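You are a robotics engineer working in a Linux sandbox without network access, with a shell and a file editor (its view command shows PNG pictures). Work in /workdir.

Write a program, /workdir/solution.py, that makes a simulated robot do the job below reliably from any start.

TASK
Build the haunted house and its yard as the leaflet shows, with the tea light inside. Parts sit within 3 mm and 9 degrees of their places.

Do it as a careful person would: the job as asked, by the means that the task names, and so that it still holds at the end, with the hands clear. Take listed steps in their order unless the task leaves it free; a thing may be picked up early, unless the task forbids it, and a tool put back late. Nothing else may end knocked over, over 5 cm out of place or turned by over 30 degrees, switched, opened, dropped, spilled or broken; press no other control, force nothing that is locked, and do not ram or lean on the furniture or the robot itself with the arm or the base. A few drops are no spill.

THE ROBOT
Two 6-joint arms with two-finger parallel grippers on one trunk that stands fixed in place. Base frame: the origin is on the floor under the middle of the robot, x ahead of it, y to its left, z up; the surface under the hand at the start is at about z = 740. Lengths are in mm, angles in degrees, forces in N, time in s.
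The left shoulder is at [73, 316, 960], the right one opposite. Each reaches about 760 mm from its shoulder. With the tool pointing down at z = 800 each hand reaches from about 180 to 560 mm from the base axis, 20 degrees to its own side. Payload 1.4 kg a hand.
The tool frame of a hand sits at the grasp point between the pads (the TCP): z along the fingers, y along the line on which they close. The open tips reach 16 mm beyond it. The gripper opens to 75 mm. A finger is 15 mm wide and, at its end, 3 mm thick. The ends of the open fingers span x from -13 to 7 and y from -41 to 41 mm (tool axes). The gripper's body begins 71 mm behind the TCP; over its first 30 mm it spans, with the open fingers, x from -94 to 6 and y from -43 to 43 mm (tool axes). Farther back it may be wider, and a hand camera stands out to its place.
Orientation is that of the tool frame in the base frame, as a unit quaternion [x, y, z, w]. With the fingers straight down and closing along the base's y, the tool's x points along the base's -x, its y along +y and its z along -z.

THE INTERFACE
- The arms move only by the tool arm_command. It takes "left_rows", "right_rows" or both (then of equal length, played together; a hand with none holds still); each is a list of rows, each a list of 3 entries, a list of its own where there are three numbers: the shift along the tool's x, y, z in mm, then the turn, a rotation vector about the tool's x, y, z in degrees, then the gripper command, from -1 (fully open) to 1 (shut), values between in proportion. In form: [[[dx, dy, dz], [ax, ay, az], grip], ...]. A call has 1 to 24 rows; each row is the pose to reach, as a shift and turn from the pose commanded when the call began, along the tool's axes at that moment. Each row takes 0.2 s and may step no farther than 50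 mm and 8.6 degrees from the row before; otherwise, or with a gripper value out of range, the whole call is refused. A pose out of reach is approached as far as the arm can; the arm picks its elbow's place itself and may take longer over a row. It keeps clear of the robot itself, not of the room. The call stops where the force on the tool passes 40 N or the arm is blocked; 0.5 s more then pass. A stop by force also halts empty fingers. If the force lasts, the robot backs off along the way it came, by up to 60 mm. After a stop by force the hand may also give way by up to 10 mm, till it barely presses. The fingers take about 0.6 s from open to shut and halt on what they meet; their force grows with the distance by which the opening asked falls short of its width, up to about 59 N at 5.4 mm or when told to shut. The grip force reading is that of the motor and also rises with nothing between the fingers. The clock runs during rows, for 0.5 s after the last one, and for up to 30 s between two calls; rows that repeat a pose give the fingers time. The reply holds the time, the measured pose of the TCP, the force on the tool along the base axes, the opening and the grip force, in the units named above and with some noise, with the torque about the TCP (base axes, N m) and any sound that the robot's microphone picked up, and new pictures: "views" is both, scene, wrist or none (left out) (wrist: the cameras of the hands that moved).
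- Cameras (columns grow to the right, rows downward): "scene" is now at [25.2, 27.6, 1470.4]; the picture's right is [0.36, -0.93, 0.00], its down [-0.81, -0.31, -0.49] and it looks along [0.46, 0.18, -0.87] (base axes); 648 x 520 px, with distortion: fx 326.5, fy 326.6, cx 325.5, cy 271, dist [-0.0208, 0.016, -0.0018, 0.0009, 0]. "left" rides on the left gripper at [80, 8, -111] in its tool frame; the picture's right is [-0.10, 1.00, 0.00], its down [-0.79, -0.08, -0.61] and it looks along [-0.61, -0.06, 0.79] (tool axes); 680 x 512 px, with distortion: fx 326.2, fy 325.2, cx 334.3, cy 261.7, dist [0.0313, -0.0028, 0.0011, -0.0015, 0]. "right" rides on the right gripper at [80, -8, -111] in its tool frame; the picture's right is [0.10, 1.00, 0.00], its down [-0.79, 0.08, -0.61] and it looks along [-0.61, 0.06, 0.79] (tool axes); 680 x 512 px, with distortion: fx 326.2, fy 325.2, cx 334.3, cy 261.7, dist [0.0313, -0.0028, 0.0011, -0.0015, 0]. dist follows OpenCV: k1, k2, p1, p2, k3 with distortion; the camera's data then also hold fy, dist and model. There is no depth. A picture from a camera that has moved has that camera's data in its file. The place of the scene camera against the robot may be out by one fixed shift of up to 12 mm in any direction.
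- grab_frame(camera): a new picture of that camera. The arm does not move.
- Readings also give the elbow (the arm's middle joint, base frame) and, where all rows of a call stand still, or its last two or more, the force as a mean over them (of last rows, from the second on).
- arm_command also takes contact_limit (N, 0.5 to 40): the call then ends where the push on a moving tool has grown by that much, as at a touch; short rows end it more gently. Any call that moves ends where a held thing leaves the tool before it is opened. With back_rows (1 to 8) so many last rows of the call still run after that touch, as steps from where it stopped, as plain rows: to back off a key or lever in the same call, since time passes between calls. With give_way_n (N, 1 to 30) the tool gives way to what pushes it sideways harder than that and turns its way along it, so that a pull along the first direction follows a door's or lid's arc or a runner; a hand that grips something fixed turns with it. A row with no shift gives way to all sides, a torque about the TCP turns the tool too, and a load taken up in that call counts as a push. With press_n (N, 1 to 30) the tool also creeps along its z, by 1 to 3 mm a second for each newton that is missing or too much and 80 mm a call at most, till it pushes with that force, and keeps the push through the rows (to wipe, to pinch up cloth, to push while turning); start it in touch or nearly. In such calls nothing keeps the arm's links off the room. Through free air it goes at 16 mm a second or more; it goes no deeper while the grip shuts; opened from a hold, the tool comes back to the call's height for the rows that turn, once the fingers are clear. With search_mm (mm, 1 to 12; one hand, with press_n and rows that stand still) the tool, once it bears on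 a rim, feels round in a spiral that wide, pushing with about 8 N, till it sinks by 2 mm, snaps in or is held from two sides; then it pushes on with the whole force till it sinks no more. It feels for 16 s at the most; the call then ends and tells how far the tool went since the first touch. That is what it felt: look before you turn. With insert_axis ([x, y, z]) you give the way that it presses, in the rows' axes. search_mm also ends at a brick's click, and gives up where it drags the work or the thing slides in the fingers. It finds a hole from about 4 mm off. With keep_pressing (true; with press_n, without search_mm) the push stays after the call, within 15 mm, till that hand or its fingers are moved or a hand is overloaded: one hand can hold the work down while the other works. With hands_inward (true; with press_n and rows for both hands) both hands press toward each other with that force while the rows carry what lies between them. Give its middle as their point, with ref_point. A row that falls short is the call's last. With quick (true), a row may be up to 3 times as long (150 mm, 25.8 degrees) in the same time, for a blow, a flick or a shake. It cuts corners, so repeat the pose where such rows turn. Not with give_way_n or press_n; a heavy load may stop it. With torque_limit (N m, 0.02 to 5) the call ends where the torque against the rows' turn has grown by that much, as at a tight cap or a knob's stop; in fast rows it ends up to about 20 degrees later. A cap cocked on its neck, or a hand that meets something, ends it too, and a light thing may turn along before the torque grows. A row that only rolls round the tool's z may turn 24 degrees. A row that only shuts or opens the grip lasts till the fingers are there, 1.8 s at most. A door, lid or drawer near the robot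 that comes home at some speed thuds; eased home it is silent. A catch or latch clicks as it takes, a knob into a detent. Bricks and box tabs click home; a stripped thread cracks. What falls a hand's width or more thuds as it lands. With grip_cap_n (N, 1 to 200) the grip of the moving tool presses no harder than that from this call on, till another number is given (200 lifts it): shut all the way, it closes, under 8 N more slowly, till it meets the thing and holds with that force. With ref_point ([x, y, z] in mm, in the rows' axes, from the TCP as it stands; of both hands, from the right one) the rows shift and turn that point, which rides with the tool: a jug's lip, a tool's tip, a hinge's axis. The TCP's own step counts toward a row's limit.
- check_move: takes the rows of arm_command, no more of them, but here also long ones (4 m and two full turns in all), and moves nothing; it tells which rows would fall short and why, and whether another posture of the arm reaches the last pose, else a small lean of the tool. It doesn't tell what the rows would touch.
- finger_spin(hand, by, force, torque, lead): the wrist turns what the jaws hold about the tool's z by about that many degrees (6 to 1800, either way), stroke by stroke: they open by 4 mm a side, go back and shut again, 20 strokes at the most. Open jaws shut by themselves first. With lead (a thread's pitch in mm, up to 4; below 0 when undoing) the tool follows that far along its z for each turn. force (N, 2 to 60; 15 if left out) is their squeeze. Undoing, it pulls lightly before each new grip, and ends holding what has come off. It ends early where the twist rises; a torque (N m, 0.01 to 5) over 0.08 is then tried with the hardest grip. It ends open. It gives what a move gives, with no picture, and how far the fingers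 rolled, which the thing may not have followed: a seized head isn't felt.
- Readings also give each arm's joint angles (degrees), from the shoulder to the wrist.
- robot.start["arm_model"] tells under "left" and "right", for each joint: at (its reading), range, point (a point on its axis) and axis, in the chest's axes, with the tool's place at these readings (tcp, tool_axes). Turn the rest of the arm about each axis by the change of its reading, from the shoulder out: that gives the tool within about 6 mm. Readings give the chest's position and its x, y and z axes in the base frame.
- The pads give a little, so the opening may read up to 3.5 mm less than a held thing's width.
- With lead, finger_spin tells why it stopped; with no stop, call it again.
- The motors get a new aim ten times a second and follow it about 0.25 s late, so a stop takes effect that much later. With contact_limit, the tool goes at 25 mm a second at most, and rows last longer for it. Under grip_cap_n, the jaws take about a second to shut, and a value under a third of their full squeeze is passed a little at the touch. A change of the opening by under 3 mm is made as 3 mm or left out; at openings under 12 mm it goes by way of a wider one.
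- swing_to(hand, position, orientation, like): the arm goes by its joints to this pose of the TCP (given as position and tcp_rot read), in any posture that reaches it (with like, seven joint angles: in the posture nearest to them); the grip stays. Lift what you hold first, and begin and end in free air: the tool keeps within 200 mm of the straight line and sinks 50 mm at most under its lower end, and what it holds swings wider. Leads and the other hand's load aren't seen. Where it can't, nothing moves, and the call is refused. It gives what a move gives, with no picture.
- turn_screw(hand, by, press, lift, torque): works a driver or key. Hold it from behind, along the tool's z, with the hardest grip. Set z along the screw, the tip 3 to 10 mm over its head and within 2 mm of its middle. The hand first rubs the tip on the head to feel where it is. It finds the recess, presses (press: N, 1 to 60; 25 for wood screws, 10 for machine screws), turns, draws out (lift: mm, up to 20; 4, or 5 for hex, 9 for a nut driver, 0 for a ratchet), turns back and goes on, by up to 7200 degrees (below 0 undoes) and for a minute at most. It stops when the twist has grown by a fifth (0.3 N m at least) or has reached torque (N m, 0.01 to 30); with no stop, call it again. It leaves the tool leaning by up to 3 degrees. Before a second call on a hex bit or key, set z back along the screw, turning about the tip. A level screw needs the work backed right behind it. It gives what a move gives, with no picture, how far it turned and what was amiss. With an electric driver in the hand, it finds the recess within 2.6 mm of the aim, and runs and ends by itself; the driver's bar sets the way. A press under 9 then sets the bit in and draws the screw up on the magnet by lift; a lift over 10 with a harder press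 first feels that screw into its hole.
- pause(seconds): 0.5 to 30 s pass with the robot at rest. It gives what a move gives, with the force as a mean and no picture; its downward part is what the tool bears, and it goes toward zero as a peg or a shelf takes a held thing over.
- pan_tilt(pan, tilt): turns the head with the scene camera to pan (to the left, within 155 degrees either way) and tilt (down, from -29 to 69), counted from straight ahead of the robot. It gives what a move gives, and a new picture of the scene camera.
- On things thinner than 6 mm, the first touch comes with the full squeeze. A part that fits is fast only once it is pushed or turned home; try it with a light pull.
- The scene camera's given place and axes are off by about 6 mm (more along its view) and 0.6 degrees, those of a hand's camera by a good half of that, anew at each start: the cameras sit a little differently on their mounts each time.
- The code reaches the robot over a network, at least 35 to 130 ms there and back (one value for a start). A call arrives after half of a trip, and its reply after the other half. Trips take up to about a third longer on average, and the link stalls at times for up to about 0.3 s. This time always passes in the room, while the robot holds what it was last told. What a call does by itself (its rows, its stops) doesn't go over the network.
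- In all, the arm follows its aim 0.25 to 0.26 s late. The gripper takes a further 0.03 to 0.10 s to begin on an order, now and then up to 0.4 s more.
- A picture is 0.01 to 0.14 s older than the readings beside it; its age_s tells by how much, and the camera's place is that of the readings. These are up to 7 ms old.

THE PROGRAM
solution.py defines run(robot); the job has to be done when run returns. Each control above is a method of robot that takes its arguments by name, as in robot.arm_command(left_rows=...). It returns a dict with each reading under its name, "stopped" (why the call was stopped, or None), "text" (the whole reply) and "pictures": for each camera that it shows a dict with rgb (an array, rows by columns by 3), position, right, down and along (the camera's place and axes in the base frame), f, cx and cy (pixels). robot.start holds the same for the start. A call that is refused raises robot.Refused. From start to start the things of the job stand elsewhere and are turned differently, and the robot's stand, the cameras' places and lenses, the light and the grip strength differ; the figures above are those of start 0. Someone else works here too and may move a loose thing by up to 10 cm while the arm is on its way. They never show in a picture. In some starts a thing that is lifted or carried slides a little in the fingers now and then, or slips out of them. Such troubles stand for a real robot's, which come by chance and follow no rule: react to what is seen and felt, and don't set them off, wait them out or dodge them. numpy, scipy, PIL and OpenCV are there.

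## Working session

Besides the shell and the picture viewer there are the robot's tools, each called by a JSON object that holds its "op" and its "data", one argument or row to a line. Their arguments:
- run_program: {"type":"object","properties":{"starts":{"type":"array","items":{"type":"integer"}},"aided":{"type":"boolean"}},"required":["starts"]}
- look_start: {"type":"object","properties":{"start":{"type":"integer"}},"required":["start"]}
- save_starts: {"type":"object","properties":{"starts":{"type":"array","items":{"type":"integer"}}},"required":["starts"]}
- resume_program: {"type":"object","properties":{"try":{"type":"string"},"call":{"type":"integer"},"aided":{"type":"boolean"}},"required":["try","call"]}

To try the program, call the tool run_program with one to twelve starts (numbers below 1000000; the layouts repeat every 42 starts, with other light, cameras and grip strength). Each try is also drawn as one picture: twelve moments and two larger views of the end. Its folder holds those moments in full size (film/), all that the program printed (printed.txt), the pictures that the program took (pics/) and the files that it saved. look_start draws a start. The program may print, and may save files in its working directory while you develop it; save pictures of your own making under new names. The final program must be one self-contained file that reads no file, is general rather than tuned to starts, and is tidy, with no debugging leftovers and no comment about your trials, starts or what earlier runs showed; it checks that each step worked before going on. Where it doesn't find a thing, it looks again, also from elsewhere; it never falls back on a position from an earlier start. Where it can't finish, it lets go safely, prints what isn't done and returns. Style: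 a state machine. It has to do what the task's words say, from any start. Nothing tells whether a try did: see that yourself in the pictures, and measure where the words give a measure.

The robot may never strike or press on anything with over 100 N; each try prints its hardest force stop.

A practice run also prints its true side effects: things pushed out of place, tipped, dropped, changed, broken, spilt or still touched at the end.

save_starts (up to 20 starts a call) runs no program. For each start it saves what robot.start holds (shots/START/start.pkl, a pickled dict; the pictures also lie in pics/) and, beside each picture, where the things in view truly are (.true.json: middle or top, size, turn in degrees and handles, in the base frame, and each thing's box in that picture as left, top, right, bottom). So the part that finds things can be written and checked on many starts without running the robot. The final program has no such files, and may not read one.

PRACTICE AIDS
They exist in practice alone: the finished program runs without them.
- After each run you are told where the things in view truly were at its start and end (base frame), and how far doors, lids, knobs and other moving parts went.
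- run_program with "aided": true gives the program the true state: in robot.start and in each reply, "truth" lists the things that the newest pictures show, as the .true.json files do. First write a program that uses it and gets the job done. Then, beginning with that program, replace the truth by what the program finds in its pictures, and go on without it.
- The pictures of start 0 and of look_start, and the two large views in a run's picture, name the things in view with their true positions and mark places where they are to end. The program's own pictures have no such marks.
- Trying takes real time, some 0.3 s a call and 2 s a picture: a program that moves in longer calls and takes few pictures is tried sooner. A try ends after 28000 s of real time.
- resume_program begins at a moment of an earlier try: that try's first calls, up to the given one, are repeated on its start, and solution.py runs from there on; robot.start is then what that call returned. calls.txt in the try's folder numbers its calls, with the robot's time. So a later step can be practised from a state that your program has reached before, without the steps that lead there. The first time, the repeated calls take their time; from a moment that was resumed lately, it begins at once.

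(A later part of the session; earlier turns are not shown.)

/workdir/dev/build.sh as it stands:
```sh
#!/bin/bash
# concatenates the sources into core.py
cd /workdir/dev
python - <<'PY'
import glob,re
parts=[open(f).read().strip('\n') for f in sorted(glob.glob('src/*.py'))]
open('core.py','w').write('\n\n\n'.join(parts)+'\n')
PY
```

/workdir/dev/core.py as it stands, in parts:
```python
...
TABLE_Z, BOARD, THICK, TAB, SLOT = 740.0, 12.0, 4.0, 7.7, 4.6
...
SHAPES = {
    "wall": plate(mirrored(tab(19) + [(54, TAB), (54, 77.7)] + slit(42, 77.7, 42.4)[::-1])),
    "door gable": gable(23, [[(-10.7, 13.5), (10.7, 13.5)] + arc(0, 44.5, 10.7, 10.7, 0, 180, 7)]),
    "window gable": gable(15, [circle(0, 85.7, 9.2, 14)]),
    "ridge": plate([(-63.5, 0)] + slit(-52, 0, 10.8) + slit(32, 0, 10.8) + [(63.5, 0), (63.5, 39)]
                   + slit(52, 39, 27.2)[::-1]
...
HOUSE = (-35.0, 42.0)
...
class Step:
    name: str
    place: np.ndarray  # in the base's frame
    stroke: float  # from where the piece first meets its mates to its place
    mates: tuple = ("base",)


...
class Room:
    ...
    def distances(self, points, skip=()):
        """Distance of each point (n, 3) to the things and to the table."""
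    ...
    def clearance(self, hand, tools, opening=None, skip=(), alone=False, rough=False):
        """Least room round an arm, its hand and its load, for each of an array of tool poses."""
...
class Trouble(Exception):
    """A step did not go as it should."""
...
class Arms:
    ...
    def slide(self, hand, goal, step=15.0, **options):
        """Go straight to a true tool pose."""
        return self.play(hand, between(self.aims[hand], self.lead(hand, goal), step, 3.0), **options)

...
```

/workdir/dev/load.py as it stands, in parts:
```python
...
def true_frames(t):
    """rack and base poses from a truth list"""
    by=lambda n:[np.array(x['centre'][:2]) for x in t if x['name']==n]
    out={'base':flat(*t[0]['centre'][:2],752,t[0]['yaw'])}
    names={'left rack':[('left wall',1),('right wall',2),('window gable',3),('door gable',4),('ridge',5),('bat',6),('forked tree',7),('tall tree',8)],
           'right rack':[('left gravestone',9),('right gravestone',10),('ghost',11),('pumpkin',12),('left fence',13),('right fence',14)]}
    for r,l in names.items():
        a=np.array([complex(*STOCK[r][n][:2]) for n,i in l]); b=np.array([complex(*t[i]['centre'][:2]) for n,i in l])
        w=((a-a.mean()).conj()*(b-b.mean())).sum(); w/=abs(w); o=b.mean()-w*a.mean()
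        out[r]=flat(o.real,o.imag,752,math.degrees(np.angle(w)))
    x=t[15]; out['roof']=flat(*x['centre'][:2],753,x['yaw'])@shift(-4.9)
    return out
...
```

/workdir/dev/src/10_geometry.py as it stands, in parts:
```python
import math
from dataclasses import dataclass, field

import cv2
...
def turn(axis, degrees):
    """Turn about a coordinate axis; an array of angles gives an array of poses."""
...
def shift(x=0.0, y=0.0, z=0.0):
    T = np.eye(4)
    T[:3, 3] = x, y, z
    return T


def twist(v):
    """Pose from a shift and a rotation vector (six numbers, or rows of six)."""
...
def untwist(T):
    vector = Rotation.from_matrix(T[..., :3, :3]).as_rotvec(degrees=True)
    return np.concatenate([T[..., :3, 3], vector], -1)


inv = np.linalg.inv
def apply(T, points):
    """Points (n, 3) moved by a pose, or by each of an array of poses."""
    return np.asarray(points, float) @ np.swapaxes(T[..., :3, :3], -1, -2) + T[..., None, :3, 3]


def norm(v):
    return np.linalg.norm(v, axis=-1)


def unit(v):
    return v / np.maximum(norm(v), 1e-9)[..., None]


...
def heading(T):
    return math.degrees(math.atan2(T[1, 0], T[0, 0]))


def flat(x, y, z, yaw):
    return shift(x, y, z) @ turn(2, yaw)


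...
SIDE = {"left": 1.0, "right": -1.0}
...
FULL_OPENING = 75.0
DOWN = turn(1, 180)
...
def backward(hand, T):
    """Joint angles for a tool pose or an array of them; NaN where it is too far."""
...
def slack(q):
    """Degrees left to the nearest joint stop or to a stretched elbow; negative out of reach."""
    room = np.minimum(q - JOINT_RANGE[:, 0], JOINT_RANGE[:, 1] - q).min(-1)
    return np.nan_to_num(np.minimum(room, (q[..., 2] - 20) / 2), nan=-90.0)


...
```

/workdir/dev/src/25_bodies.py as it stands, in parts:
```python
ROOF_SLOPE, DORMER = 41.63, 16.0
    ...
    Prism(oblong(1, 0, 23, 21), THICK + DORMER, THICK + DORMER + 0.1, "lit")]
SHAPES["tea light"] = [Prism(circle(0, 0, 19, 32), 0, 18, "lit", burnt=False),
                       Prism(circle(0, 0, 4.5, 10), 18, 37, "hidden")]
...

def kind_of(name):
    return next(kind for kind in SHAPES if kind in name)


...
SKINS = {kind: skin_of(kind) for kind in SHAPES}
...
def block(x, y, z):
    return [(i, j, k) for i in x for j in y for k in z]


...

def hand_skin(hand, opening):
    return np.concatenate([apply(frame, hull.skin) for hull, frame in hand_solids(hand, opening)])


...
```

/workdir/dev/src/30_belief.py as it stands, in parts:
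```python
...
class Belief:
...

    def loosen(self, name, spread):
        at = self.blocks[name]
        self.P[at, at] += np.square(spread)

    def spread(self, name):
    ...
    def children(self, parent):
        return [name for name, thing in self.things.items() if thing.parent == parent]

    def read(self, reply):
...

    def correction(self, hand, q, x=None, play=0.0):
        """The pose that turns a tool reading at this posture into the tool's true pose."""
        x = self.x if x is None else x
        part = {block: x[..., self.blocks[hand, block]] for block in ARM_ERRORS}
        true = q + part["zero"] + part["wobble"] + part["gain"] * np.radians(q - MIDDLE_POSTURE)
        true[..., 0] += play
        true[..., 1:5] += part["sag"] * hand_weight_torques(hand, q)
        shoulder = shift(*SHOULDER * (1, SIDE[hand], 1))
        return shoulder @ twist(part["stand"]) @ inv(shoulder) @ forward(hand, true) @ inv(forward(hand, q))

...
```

```bash
cd /workdir/dev; cat > src/28_kit.py <<'E'
# --------------------------------------------------------------------------
# The leaflet, and how each piece can be held
# --------------------------------------------------------------------------

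TOP, RACK_DEPTH, RECESS_DEPTH = TABLE_Z + BOARD, 8.0, 8.0


@dataclass(eq=False)
class Spot:
    """Somewhere for a piece to sit."""
    board: str
    place: np.ndarray  # in the board's frame
    joint: str = "slot"  # or "lap", "pegs", "recess", "flat"
    stroke: float = TAB  # from where the piece first meets its mates to its place
    mates: tuple = ()


def rack_slots(rack, places):
    return {name: Spot(rack, flat(x, y, -RACK_DEPTH, yaw), "slot", RACK_DEPTH) for name, (x, y, yaw) in places.items()}


STOCK = rack_slots("left rack", {
    "door gable": (-68, 105, 0), "window gable": (68, 105, 0), "forked tree": (-60, 20, 0), "tall tree": (60, 20, 0),
    "left wall": (-68, -55, 0), "right wall": (68, -55, 0), "ridge": (-54.3, -120, 180), "bat": (80, -120, 0),
}) | rack_slots("right rack", {
    "left gravestone": (-105, 30, 0), "ghost": (-35, 30, 0), "right gravestone": (30, 30, 0), "pumpkin": (98, 30, 0),
    "left fence": (-60, 100, 0), "right fence": (60, 100, 0)})

RACKS, WALLS, GABLES = ("left rack", "right rack"), ("left wall", "right wall"), ("window gable", "door gable")
ROOFS = ("left roof board", "right roof board")
LOOSE = ROOFS + ("tea light",)
ON_SLOPE = turn(1, ROOF_SLOPE) @ shift(x=40.3)
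LEAFLET = {  # in the order of its steps
    "tea light": Spot("base", flat(*HOUSE, -RECESS_DEPTH, 0), "recess", RECESS_DEPTH),
    "left wall": Spot("base", flat(-77, 42, -TAB, 90)),
    "right wall": Spot("base", flat(7, 42, -TAB, 90)),
    "window gable": Spot("base", flat(-35, 84, -TAB, 0), "lap", 70, WALLS),
    "door gable": Spot("base", flat(-35, 0, -TAB, 0), "lap", 70, WALLS),
    "ridge": Spot("base", flat(-35, 32, 92.2, -90), "lap", 22.8, GABLES),
    "left roof board": Spot("base", flat(*HOUSE, 118, 180) @ ON_SLOPE, "pegs", 6.5, GABLES),
    "right roof board": Spot("base", flat(*HOUSE, 118, 0) @ ON_SLOPE, "pegs", 6.5, GABLES),
    "bat": Spot("base", flat(-35, -20, 107.6, 0), "lap", 23.6, ("ridge",)),
    "forked tree": Spot("base", flat(74, 55, -TAB, 0)),
    "tall tree": Spot("base", flat(74, 55, 0, 90), "lap", 57.3, ("forked tree",)),
    "pumpkin": Spot("base", flat(22, -58, -TAB, 0)),
    "ghost": Spot("base", flat(-85, -52, -TAB, 0)),
    "left gravestone": Spot("base", flat(48, -18, -TAB, 0)),
    "right gravestone": Spot("base", flat(92, -18, -TAB, 0)),
    "left fence": Spot("base", flat(-70, -96, -TAB, 0)),
    "right fence": Spot("base", flat(70, -96, -TAB, 0)),
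}


def poses_at(spot, name):
    """The poses, in the board's frame, in which a piece sits rightly at a spot."""
    if kind_of(name) == "tea light":
        yaws = range(0, 360, 45)
    elif spot.joint == "flat":
        yaws = range(0, 360, 90)
    else:
        yaws = (0,) if spot is LEAFLET[name] and kind_of(name) in ("ridge", "roof board") else (0, 180)
    return [spot.place @ turn(2, yaw) for yaw in yaws]


def half_foot(name):
    """Half the length of the part of a plate that stands in a slot."""
    outline = SHAPES[kind_of(name)][0].outline
    return outline[outline[:, 1] < 3, 0].max()


FINGERTIP, PAD = 15.5, 5.0  # beyond the tool's point
PAD_PLACES = {  # where the middle of the pads may lie on each plate, the best first
    "wall": [(0, 56)], "door gable": [(0, 95), (0, 75)], "window gable": [(0, 102), (0, 66)],
    "ridge": [(-10, 24), (10, 24)], "bat": [(-14, 26), (14, 26)], "forked tree": [(0, 48), (0, 56), (0, 36)],
    "tall tree": [(0, 88), (0, 98)], "fence": [(0, 29)], "ghost": [(0, 46), (0, 55), (0, 34)],
    "pumpkin": [(0, 30), (0, 35)], "gravestone": [(0, 31), (0, 38)],
}


@dataclass
class Grasp:
    pose: np.ndarray  # of the tool, in the piece's frame
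    width: float
    cost: float


def face_grasps(pads):
    return [Grasp(shift(x, 0, z) @ turn(1, tilt) @ turn(2, flip) @ DOWN @ shift(z=-PAD), THICK, (tilt / 45)**2 + 0.2 * rank)
            for rank, (x, z) in enumerate(pads) for tilt in range(-70, 71, 10) for flip in (0, 180)]


def side_grasps(x, y, lowest, sides, tilts):
    """Grasps of an upright block by its sides (closing direction: width), with the fingertips above a level."""
    grasps = []
    for (yaw, width), tilt, flip in itertools.product(sides.items(), tilts, (0, 180)):
        aslant = math.sin(math.radians(tilt))
        grasps.append(Grasp(flat(x, y, lowest + 6.5 * abs(aslant), yaw) @ shift(x=-5 * aslant) @ turn(1, tilt)
                            @ turn(2, flip) @ DOWN @ shift(z=-FINGERTIP), width, (tilt / 35)**2))
    return grasps


GRASPS = {kind: face_grasps(pads) for kind, pads in PAD_PLACES.items()}
GRASPS["roof board"] = side_grasps(1, 0, THICK + 1.5, {0: 24, 90: 26}, range(-40, 41, 10))
GRASPS["tea light"] = side_grasps(0, 0, RECESS_DEPTH + 0.5, {0: 38, 30: 38, 60: 38, 90: 38, 120: 38, 150: 38}, (-30, -15, 0, 15, 30))
GRASPS["base"] = (side_grasps(-84.2, 42, -6.5, {90: 59.6}, range(-40, 41, 10))
                  + side_grasps(-35, 85.7, -6.5, {0: 48.6}, range(-40, 41, 10)))


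def hooking(name, joint, side):
    """How a piece is led into a tight joint: it leans, so that one edge dips in, and is drawn against the far wall.

    Gives that edge in the piece's frame, the way to draw it along y, the lean and the dip of the leading corner.
    """
    if joint == "pegs":
        return np.array([0, 44.0 * side, 0]), -side, -12.0 * side, 0.0
    if joint == "recess":
        return np.array([0, 19.0 * side, 0]), side, -9.0 * side, 0.0
    half = half_foot(name) - 1.5
    return np.array([half, 2.0 * side, 0]), side, -16.0 * side, math.degrees(0.8 / half)


def leaning(edge, lean, dip, offset):
    """A piece's pose, relative to its upright pose at the joint's mouth, when it leans about an edge."""
    return shift(*(edge + offset)) @ turn(0, lean) @ turn(1, dip) @ shift(*-edge)
E
cat > src/60_planning.py <<'E'
# --------------------------------------------------------------------------
# Planning: which hand takes a piece, how, and whether it is set down on the way
# --------------------------------------------------------------------------

BACK_OFF = 38.0  # from a grasp along the fingers
TAKING_GAP, LEAVING_GAP = 17.0, 9.5  # how much wider than the piece the jaws open
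STOP_COST, NO_WAY = 5.0, 60.0


def strain(margin, least, ample):
    """Cost of a small margin: nothing if it is ample, infinite below the least."""
    return np.where(margin < least, np.inf, 4 * np.clip((ample - margin) / (ample - least), 0, 1)**2)


def jaw_gap(grasp, taking):
    return min(grasp.width + (TAKING_GAP if taking else LEAVING_GAP), FULL_OPENING)


class Station:
    """One hand with one piece at one pose: what each grasp costs there.

    Each grasp may be used in a few manners: when taking, with the plate leaning by its play in the slot;
    when leaving, hooked in from either side.
    """

    def __init__(self, room, name, hand, spot, pose, taking):
        self.room, self.name, self.hand, self.spot, self.pose, self.taking = room, name, hand, spot, pose, taking
        self.grasps = GRASPS[kind_of(name)]
        if taking:
            self.manners = (0.0, 2.5, -2.5) if spot.joint == "slot" else (0.0,)
        else:
            self.manners = (0,) if spot.joint in ("lap", "flat") else (1, -1)
        self.tools, self.roomy, self.known = None, np.full((len(self.grasps), len(self.manners)), np.nan), {}

    def _tools(self):
        """Tool poses in the board's frame, by grasp, manner and moment."""
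        grips, mouth, tools = np.array([grasp.pose for grasp in self.grasps]), shift(z=self.spot.stroke), []
        for manner in self.manners:
            seat = self.pose @ turn(0, manner * self.taking)
            moments = [seat @ grips, seat @ grips @ shift(z=-BACK_OFF), seat @ mouth @ shift(z=12) @ grips]
            if manner and not self.taking:
                edge, _, lean, dip = hooking(self.name, self.spot.joint, manner)
                moments.append(seat @ mouth @ leaning(edge, lean, dip, (0, 0, -2)) @ grips)
            tools.append(np.stack(moments, 1))
        return np.stack(tools, 1)

    def costs(self, boards):
        """Cost of each grasp and its best manner, with the boards at these poses."""
        board = boards.get(self.spot.board, np.eye(4))
        key = board.tobytes()
        if key not in self.known:
            self.tools = self._tools() if self.tools is None else self.tools
            costs, usable = np.full(self.roomy.shape, np.inf), ~np.isinf(self.roomy)
            if usable.any():
                postures = backward(self.hand, board @ self.tools[usable]) - self.room.belief.zeros(self.hand)
                costs[usable] = strain(slack(postures).min(1), 2.0, 11.0)
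            self._measure_room(np.isfinite(costs) & np.isnan(self.roomy))
            costs = np.nan_to_num(costs + self.roomy, nan=np.inf, posinf=np.inf) + np.abs(self.manners) * self.taking * 0.6
            self.known[key] = costs.min(1), costs.argmin(1)
        return self.known[key]

    def _measure_room(self, wanted):
        board = self.room.poses.get(self.spot.board, np.eye(4))
        for opening in {jaw_gap(grasp, self.taking) for grasp in self.grasps}:
            some = wanted & np.array([[jaw_gap(grasp, self.taking) == opening] for grasp in self.grasps])
            if some.any():
                points = apply(board @ self.tools[some], hand_skin(self.hand, opening))
                least = self.room.distances(points.reshape(-1, 3), [self.name]).reshape(len(points), -1).min(1)
                self.roomy[some] = strain(least, 0.4, 1.5) if self.spot.joint == "recess" else strain(least, 2.0, 9.0)

    def way(self, boards, grasp):
        """The tool's poses in the room, for one grasp in its best manner, and that manner."""
        manner = self.costs(boards)[1][grasp]
        return boards.get(self.spot.board, np.eye(4)) @ self.tools[grasp, manner], self.manners[manner]


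@dataclass
class Hop:
    """A piece is taken at one station and left at another."""
    cost: float
    index: int  # of the grasp
    start: Station
    end: Station


def hops_between(starts, ends, boards, extra=0.0):
    hops = []
    for start in starts:
        costs = start.costs(boards)[0] + [grasp.cost for grasp in start.grasps]
        for end in (end for end in ends if end.hand == start.hand and np.isfinite(costs).any()):
            total = costs + end.costs(boards)[0] + extra + turned_cost(start, end, boards)
            hops += [Hop(total[i], i, start, end) for i in np.argsort(total)[:3] if np.isfinite(total[i])]
    return sorted(hops, key=lambda hop: hop.cost)


def turned_cost(start, end, boards):
    """A plate keeps the face that it showed in its rack to the front, if that comes cheap."""
    return 0.5 * (end.spot is LEAFLET[end.name] and end.pose[:3, 0] @ end.spot.place[:3, 0] < 0)


class Ways:
    """The ways to take a piece to its place: directly, or by setting it down once where it can be held anew."""

    def __init__(self, room, name, source, stops):
        def stations(spot, poses, taking):
            return [Station(room, name, hand, spot, pose, taking) for pose in poses for hand in SIDE]

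        self.name, self.source = name, stations(source, [source.place], True)
        self.goal = stations(LEAFLET[name], poses_at(LEAFLET[name], name)[:1 if name == "tea light" else None], False)
        if name == "tea light":
            self.goal = stations(LEAFLET[name], poses_at(LEAFLET[name], name), False)
        self.stops = [(stations(spot, [pose], False), stations(spot, [pose], True))
                      for spot in stops for pose in poses_at(spot, name)]

    def hops(self, boards, thorough=False):
        """The first hops of all the ways, the cheapest first."""
        hops = hops_between(self.source, self.goal, boards)
        if thorough or not hops or hops[0].cost > STOP_COST + 2:
            for arrive, leave in self.stops:
                onward = hops_between(leave, self.goal, boards)
                if onward:
                    hops += hops_between(self.source, arrive, boards, STOP_COST + onward[0].cost)
        return sorted(hops, key=lambda hop: hop.cost)

    def cost(self, boards):
        """Of the cheapest way; where there is none, it still tells which end is out of reach."""
        hops = self.hops(boards)
        if hops:
            return hops[0].cost
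        return NO_WAY * (1 + sum(all(np.isinf(station.costs(boards)[0]).all() for station in ends)
                                 for ends in (self.source, self.goal)))


def footprint(name, pose):
    box = SHAPES[kind_of(name)][0].box
    return apply(pose, block(box[:, 0], box[:, 1], (0,)))[[0, 2, 3, 1], :2]


def apart(a, b):
    """The widest gap between two convex outlines along one of their sides' normals; negative if they overlap."""
    normals = unit(np.vstack([np.roll(outline, 1, 0) - outline for outline in (a, b)])) @ [[0, 1], [-1, 0]]
    a, b = a @ normals.T, b @ normals.T
    return np.maximum(a.min(0) - b.max(0), b.min(0) - a.max(0)).max()


class Planner:
    def __init__(self, belief, spots):
        self.belief, self.spots = belief, spots

    def boards(self):
        return {name: self.belief.pose(name) for name in ("base",) + RACKS}

    def stops(self, room, name, spots):
        """Free spots where a piece can be set down for a while."""
        if name in LOOSE:
            stops = [Spot("base", shift(x, y), "flat", 0) for x, y in ((58, -55), (-50, -58), (0, -58), (72, 50))]
            stops += [Spot("right rack", shift(x, y), "flat", 0) for x in (-70, 0, 70) for y in (-88, -45)]
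            return [spot for spot in stops if self.lies_free(room, name, spot)]
        taken = [spot for other, spot in spots.items() if other != name]
        stops = [spot for owner, spot in [*LEAFLET.items(), *STOCK.items()]
                 if spot.joint == "slot" and spot is not LEAFLET[name] and spot not in taken
                 and half_foot(owner) >= half_foot(name)]
        return [spot for spot in stops if room.distances(apply(
            room.poses[spot.board] @ spot.place, SKINS[kind_of(name)]), [name, spot.board]).min() > 3]

    @staticmethod
    def lies_free(room, name, spot):
        skin = apply(room.poses[spot.board] @ np.array(poses_at(spot, name)), SKINS[kind_of(name)])
        return room.distances(skin.reshape(-1, 3), [name, spot.board]).min() > 4

    def ways(self, name, room=None, spots=None):
        room, spots = room or Room(self.belief), spots or self.spots
        source = spots[name]
        source = replace(source, place=inv(room.poses.get(source.board, np.eye(4))) @ room.poses[name])
        return Ways(room, name, source, self.stops(room, name, spots))

    def clear(self, hop, boards):
        """Whether the whole arm has room at both ends of a hop."""
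        for station in (hop.start, hop.end):
            opening = jaw_gap(station.grasps[hop.index], station.taking)
            tools = station.way(boards, hop.index)[0]
            if Room(self.belief).clearance(station.hand, tools, opening, [station.name], alone=True).min() < 0.3:
                return False
        return True

    def next_hop(self, name, avoid=(), aside=False):
        """The best hop for a piece, other than with the hands and grasps to avoid; `aside` sets it down only."""
        boards, ways = self.boards(), self.ways(name)
        for thorough in (False, True):
            hops = ways.hops(boards, thorough)
            if aside:
                hops = hops_between(ways.source, [station for arrive, _ in ways.stops for station in arrive], boards)
            hops.sort(key=lambda hop: hop.cost + 2.0 * list(avoid).count((hop.start.hand, hop.index)))
            for hop in hops[:40]:
                if self.clear(hop, boards):
                    return hop
        raise Trouble("no way to take the " + name + " to its place")

    def all_ways(self, todo):
        """The ways for the pieces still to do, each in the room as it will be at its turn."""
        room, spots, ways = Room(self.belief), dict(self.spots), []
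        for name in todo:
            ways.append(self.ways(name, room, spots))
            room = copy.copy(room)
            room.poses = room.poses | {name: room.poses["base"] @ LEAFLET[name].place}
            spots[name] = LEAFLET[name]
        return ways

    def slides(self, board, shifts, turns, front):
        """Poses to which a board can slide without meeting another or leaving the table, each with a cost."""
        boards, slides = self.boards(), []
        here = boards.pop(board)
        others = [footprint(name, pose) for name, pose in boards.items()]
        least = [min(4.0, apart(footprint(board, here), other)) - 0.1 for other in others]
        for (x, y), yaw in itertools.product(shifts, turns):
            way = [flat(here[0, 3] + part * x, here[1, 3] + part * y, TOP, heading(here) + part * yaw) for part in (0.3, 0.6, 1)]
            if way[-1][0, 3] > front + 50 and all(apart(footprint(board, pose), other) > room
                                                  for pose in way for other, room in zip(others, least)):
                overhang = max(0.0, front + 110 - way[-1][0, 3])
                slides.append((STOP_COST + math.hypot(x, y) / 60 + abs(yaw) / 20 + overhang / 15, way[-1]))
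        return sorted(slides, key=lambda slide: slide[0])

    def handle(self, board, goal):
        """The best way to hold a board all along a slide, as a hop of the board or of a plate in it."""
        room, boards, hops = Room(self.belief), self.boards(), []
        names = [board] if board == "base" else self.belief.children(board)
        for name, hand in itertools.product(names, SIDE):
            pose = inv(boards[board]) @ room.poses[name]
            station = Station(room, name, hand, Spot(board, pose, "flat", 0), pose, True)
            costs = station.costs(boards)[0] + station.costs(boards | {board: goal})[0]
            costs = costs + [grasp.cost + norm((pose @ grasp.pose)[:3, 3]) / 60 for grasp in station.grasps]
            hops += [Hop(costs[i], i, station, station) for i in np.argsort(costs)[:3] if np.isfinite(costs[i])]
        hops.sort(key=lambda hop: hop.cost)
        return next((hop for hop in hops if self.clear(hop, boards)), None)

    def best_slide(self, board, slides, ways):
        """The slide that makes the rest of the job cheapest, with its handle; None if it is best left."""
        boards = self.boards()
        costs = [way.cost(boards) for way in ways]
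        ways = [ways[i] for i in np.argsort(costs)[::-1]]
        best, bar = None, sum(costs)
        for total, pose in slides:
            for way in ways:
                total += way.cost(boards | {board: pose}) if total < bar else 0
            handle = self.handle(board, pose) if total < bar else None
            if handle:
                best, bar = (pose, handle), total
        return best
E
python - <<'E'
s=open('src/10_geometry.py').read()
s=s.replace("import math\nfrom dataclasses import dataclass, field\n","import copy\nimport itertools\nimport math\nfrom collections import Counter\nfrom dataclasses import dataclass, replace\nfrom functools import lru_cache\n")
open('src/10_geometry.py','w').write(s)
s=open('src/25_bodies.py').read()
s=s.replace("def hand_skin(hand, opening):","@lru_cache(maxsize=64)\ndef hand_skin(hand, opening):").replace("def kind_of(name):","@lru_cache(maxsize=None)\ndef kind_of(name):")
open('src/25_bodies.py','w').write(s)
s=open('src/30_belief.py').read()
s=s.replace('''    def loosen(self, name, spread):
        at = self.blocks[name]
        self.P[at, at] += np.square(spread)
''','''    def loosen(self, name, spread, frame=np.eye(4)):
        """Allow for a small move of a thing, along and about the axes of a frame within it."""
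        at = self.blocks[name]
        moves = untwist(frame @ twist(0.01 * np.diag(spread)) @ inv(frame)) * 100
        self.P[np.ix_(at, at)] += moves.T @ moves
''')
s=s.replace('''    def correction(self''','''    def zeros(self, hand):
        return self.x[self.blocks[hand, "zero"]]

    def correction(self''')
open('src/30_belief.py','w').write(s)
s=open('src/60_planning.py').read()
s=s.replace('''        self.goal = stations(LEAFLET[name], poses_at(LEAFLET[name], name)[:1 if name == "tea light" else None], False)
        if name == "tea light":
            self.goal = stations(LEAFLET[name], poses_at(LEAFLET[name], name), False)
''','''        self.goal = stations(LEAFLET[name], poses_at(LEAFLET[name], name), False)
''')
open('src/60_planning.py','w').write(s)
s=open('load.py').read()
s=s.replace("complex(*STOCK[r][n][:2])","complex(*STOCK[n].place[:2,3])")
open('load.py','w').write(s)
E
./build.sh; cat ../tmp/scene.txt
```

```text
1 bba ok 0.94 [10  7  0] | lra ok 0.82 [9 7 0] | rra ok 0.78 [12  3  0] | lro ok 0.86 | rro ok 0.81 | tli ok 1.00 6.9s
2 bba ok 0.89 [ 0 -4  0] | lra ok 0.88 [ 0 -5  0] | rra ok 0.85 [ 3 -4  0] | lro ok 0.81 | rro ok 0.74 | tli ok 1.00 6.7s
4 bba ok 0.88 [-9  4  0] | lra ok 0.76 [-10   2   0] | rra ok 0.69 [-7  3  0] | lro ok 0.88 | rro ok 0.87 | tli ok 0.99 5.1s
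6 bba ok 0.89 [-11  -6   0] | lra ok 0.80 [-12  -5   0] | rra ok 0.76 [-11  -7   0] | lro ok 0.80 | rro ok 0.79 | tli ok 1.00 5.1s
7 bba ok 0.91 [-21   7   1] | lra ok 0.84 [-21   4   0] | rra ok 0.84 [-19   9   1] | lro ok 0.95 | rro ok 0.68 | tli ok 1.00 6.6s
8 bba ok 0.90 [4 3 0] | lra ok 0.87 [4 0 0] | rra ok 0.77 [5 2 0] | lro ok 0.83 | rro ok 0.81 | tli ok 1.00 8.4s
10 bba ok 0.93 [-1 -7  0] | lra ok 0.81 [-2 -6  0] | rra ok 0.78 [ 0 -9  0] | lro ok 0.85 | rro ok 0.83 | tli ok 1.00 6.3s
11 bba ok 0.94 [ 2  6 -1] | lra ok 0.87 [-7  0  0] | rra ok 0.86 [-4  0  0] | lro ok 0.85 | rro ok 0.78 | tli ok 1.00 7.9s
12 bba ok 0.93 [5 5 0] | lra ok 0.84 [5 1 0] | rra ok 0.80 [6 5 1] | lro ok 0.85 | rro ok 0.82 | tli ok 0.98 7.2s
13 bba ok 0.86 [ 5 13 -1] | lra ok 0.82 [ 5 16 -1] | rra ok 0.88 [ 5 10  0] | lro ok 0.85 | rro ok 0.82 | tli ok 0.86 6.9s
15 bba ok 0.80 [ 7 -7  0] | lra ok 0.80 [ 7 -7  0] | rra ok 0.84 [ 7 -6  0] | lro ok 0.85 | rro ok 0.78 | tli ok 0.86 8.2s
17 bba ok 0.95 [-8 12 -1] | lra ok 0.84 [-9 12  0] | rra ok 0.87 [-5  9  0] | lro ok 0.85 | rro ok 0.84 | tli ok 1.00 6.6s
20 bba ok 0.97 [-9 -4  0] | lra ok 0.85 [-8 -5  0] | rra ok 0.85 [-6 -4  0] | lro ok 0.85 | rro ok 0.85 | tli ok 1.00 5.2s
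21 bba ok 0.87 [-1  6  1] | lra ok 0.84 [1 1 1] | rra ok 0.73 [5 9 1] | lro ok 0.88 | rro ok 0.65 | tli ok 1.00 8.4s
23 bba ok 0.94 [-2  9  1] | lra ok 0.80 [  2 -12   0] | rra ok 0.72 [ 5 -8  1] | lro ok 0.87 | rro ok 0.79 | tli ok 0.68 7.5s
24 bba ok 0.84 [ -4 -12   0] | lra ok 0.88 [-11   2   0] | rra ok 0.83 [-9  6  0] | lro ok 0.77 | rro ok 0.62 | tli ok 1.00 7.4s
25 bba ok 0.95 [-5 13  0] | lra ok 0.83 [-14  -5   0] | rra ok 0.81 [-11  -4   0] | lro ok 0.87 | rro ok 0.82 | tli ok 1.00 6.3s
26 bba ok 0.97 [-6  6  0] | lra ok 0.88 [-5  2  0] | rra ok 0.80 [-4  6  0] | lro ok 0.83 | rro ok 0.81 | tli ok 1.00 7.6s
27 bba ok 0.93 [ 3  9 -1] | lra ok 0.77 [3 9 0] | rra ok 0.70 [5 7 0] | lro ok 0.86 | rro ok 0.84 | tli ok 1.00 6.1s
28 bba ok 0.90 [-14   7   1] | lra ok 0.80 [-13   3   1] | rra ok 0.82 [-10   9   0] | lro ok 0.85 | rro ok 0.75 | tli ok 1.00 7.6s
29 bba ok 0.80 [-8 -1 -1] | lra ok 0.83 [-8  2 -1] | rra ok 0.73 [-7 -7 -1] | lro ok 0.86 | rro ok 0.75 | tli ok 1.00 6.0s
31 bba ok 0.81 [  4 -18  -1] | lra ok 0.85 [14  4  0] | rra ok 0.85 [15  2  0] | lro ok 0.86 | rro ok 0.86 | tli ok 0.97 6.3s
32 bba ok 0.86 [-3 -3  0] | lra ok 0.84 [-4  0 -1] | rra ok 0.80 [-2 -5  0] | lro ok 0.76 | rro ok 0.93 | tli ok 1.00 6.3s
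34 bba ok 0.98 [2 2 0] | lra ok 0.89 [2 1 0] | rra ok 0.91 [4 2 0] | lro ok 0.79 | rro ok 0.76 | tli ok 1.00 7.1s
35 bba ok 0.94 [-15  10   0] | lra ok 0.84 [-15   5   0] | rra ok 0.94 [-15   7   0] | lro ok 0.93 | rro NO 0.54 | tli ok 1.00 7.5s
37 bba ok 0.95 [ 6 10  0] | lra ok 0.81 [ 5 11  0] | rra ok 0.82 [5 7 0] | lro ok 0.82 | rro ok 0.78 | tli ok 1.00 8.2s
38 bba ok 0.93 [-11   4   1] | lra ok 0.82 [-11   1   0] | rra ok 0.92 [-10   3   0] | lro ok 0.86 | rro ok 0.84 | tli ok 1.00 6.1s
39 bba ok 0.92 [-18  15   0] | lra ok 0.79 [-16  11   0] | rra ok 0.78 [-16  13   1] | lro ok 0.86 | rro ok 0.83 | tli ok 0.96 5.2s
40 bba ok 0.88 [-10  -7   0] | lra ok 0.84 [-11  -7   0] | rra ok 0.89 [-10  -5   0] | lro ok 0.87 | rro ok 1.00 | tli ok 0.99 4.3s
41 bba ok 0.94 [-9 13  0] | lra ok 0.83 [-9 11  0] | rra ok 0.77 [-8 12  0] | lro ok 0.86 | rro ok 0.85 | tli ok 1.00 7.7s
```

```bash
cd /workdir; ls -la dev dev/src; wc -l dev/src/*.py
```

```text
dev:
total 240828
drwxr-xr-x 4 agent agent      4096 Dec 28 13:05 .
drwxr-xr-x 8 agent agent      4096 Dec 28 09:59 ..
drwxr-xr-x 2 agent agent      4096 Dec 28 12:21 __pycache__
-rw-r--r-- 1 agent agent      2718 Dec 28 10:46 arm0.py
-rw-r--r-- 1 agent agent      3209 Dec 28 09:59 basefit.py
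-rw-r--r-- 1 agent agent       504 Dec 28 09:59 basegeo.npy
-rwxr-xr-x 1 agent agent       229 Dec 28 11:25 build.sh
-rw-r--r-- 1 agent agent 138592293 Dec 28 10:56 cal.pkl
-rw-r--r-- 1 agent agent       863 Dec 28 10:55 calfit.py
-rw-r--r-- 1 agent agent     74478 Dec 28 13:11 core.py
-rw-r--r-- 1 agent agent      2338 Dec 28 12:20 exp.py
-rw-r--r-- 1 agent agent      1432 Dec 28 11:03 fing.py
-rw-r--r-- 1 agent agent      1149 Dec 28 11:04 fing2.py
-rw-r--r-- 1 agent agent      3182 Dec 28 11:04 fing3.py
-rw-r--r-- 1 agent agent  21958026 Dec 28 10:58 flat.pkl
-rw-r--r-- 1 agent agent       482 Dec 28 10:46 flat.py
-rw-r--r-- 1 agent agent       914 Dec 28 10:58 flat2.py
-rw-r--r-- 1 agent agent      1266 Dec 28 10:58 flat3.py
-rw-r--r-- 1 agent agent       760 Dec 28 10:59 flat4.py
-rw-r--r-- 1 agent agent      1969 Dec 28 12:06 harness.py
-rw-r--r-- 1 agent agent      2473 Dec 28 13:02 hov.py
-rw-r--r-- 1 agent agent      1750 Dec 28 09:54 kin.py
-rw-r--r-- 1 agent agent      2982 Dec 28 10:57 kinfit.py
-rw-r--r-- 1 agent agent       419 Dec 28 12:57 lay.py
-rw-r--r-- 1 agent agent      2492 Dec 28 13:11 load.py
-rw-r--r-- 1 agent agent       964 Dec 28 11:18 m1.py
-rw-r--r-- 1 agent agent       815 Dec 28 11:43 m10.py
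-rw-r--r-- 1 agent agent      1000 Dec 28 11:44 m11.py
-rw-r--r-- 1 agent agent      1833 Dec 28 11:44 m12.py
-rw-r--r-- 1 agent agent       399 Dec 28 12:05 m13.py
-rw-r--r-- 1 agent agent       684 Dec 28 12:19 m14.py
-rw-r--r-- 1 agent agent       642 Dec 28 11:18 m2.py
-rw-r--r-- 1 agent agent       378 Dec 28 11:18 m3.py
-rw-r--r-- 1 agent agent       369 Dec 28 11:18 m4.py
-rw-r--r-- 1 agent agent       186 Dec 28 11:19 m5.py
-rw-r--r-- 1 agent agent       910 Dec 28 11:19 m6.py
-rw-r--r-- 1 agent agent       459 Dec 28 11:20 m7.py
-rw-r--r-- 1 agent agent       216 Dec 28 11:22 m8.py
-rw-r--r-- 1 agent agent      1036 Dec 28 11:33 m9.py
-rw-r--r-- 1 agent agent   6385495 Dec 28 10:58 med.pkl
-rw-r--r-- 1 agent agent       763 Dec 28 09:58 mont.py
-rw-r--r-- 1 agent agent       256 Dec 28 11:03 mount_left.npy
-rw-r--r-- 1 agent agent       256 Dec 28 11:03 mount_right.npy
-rw-r--r-- 1 agent agent  78571660 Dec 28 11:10 posed.pkl
-rw-r--r-- 1 agent agent    812378 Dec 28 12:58 pre.pkl
-rw-r--r-- 1 agent agent      2820 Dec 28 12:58 reach.py
-rw-r--r-- 1 agent agent       767 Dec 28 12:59 reach2.py
-rw-r--r-- 1 agent agent      2270 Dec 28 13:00 reach3.py
-rw-r--r-- 1 agent agent      2167 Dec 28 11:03 shapes.py
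-rw-r--r-- 1 agent agent       677 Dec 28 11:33 show.py
drwxr-xr-x 2 agent agent      4096 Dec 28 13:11 src
-rw-r--r-- 1 agent agent       495 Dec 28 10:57 steps.py
-rw-r--r-- 1 agent agent      2224 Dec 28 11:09 t_cal.py
-rw-r--r-- 1 agent agent      2056 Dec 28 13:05 t_scene.py
-rw-r--r-- 1 agent agent      2720 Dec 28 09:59 vis0.py

dev/src:
total 108
drwxr-xr-x 2 agent agent  4096 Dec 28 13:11 .
drwxr-xr-x 4 agent agent  4096 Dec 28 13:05 ..
-rw-r--r-- 1 agent agent  5279 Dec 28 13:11 10_geometry.py
-rw-r--r-- 1 agent agent  9480 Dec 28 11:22 20_models.py
-rw-r--r-- 1 agent agent  4388 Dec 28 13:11 25_bodies.py
-rw-r--r-- 1 agent agent  5929 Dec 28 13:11 28_kit.py
-rw-r--r-- 1 agent agent  6642 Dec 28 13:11 30_belief.py
-rw-r--r-- 1 agent agent  8583 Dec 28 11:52 35_room.py
-rw-r--r-- 1 agent agent 10209 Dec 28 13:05 40_vision.py
-rw-r--r-- 1 agent agent  6576 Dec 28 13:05 45_eyes.py
-rw-r--r-- 1 agent agent  4510 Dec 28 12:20 50_moving.py
-rw-r--r-- 1 agent agent 12867 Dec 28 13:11 60_planning.py
  154 dev/src/10_geometry.py
  175 dev/src/20_models.py
   94 dev/src/25_bodies.py
  124 dev/src/28_kit.py
  153 dev/src/30_belief.py
  159 dev/src/35_room.py
  201 dev/src/40_vision.py
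  113 dev/src/45_eyes.py
   89 dev/src/50_moving.py
  246 dev/src/60_planning.py
 1508 total
```

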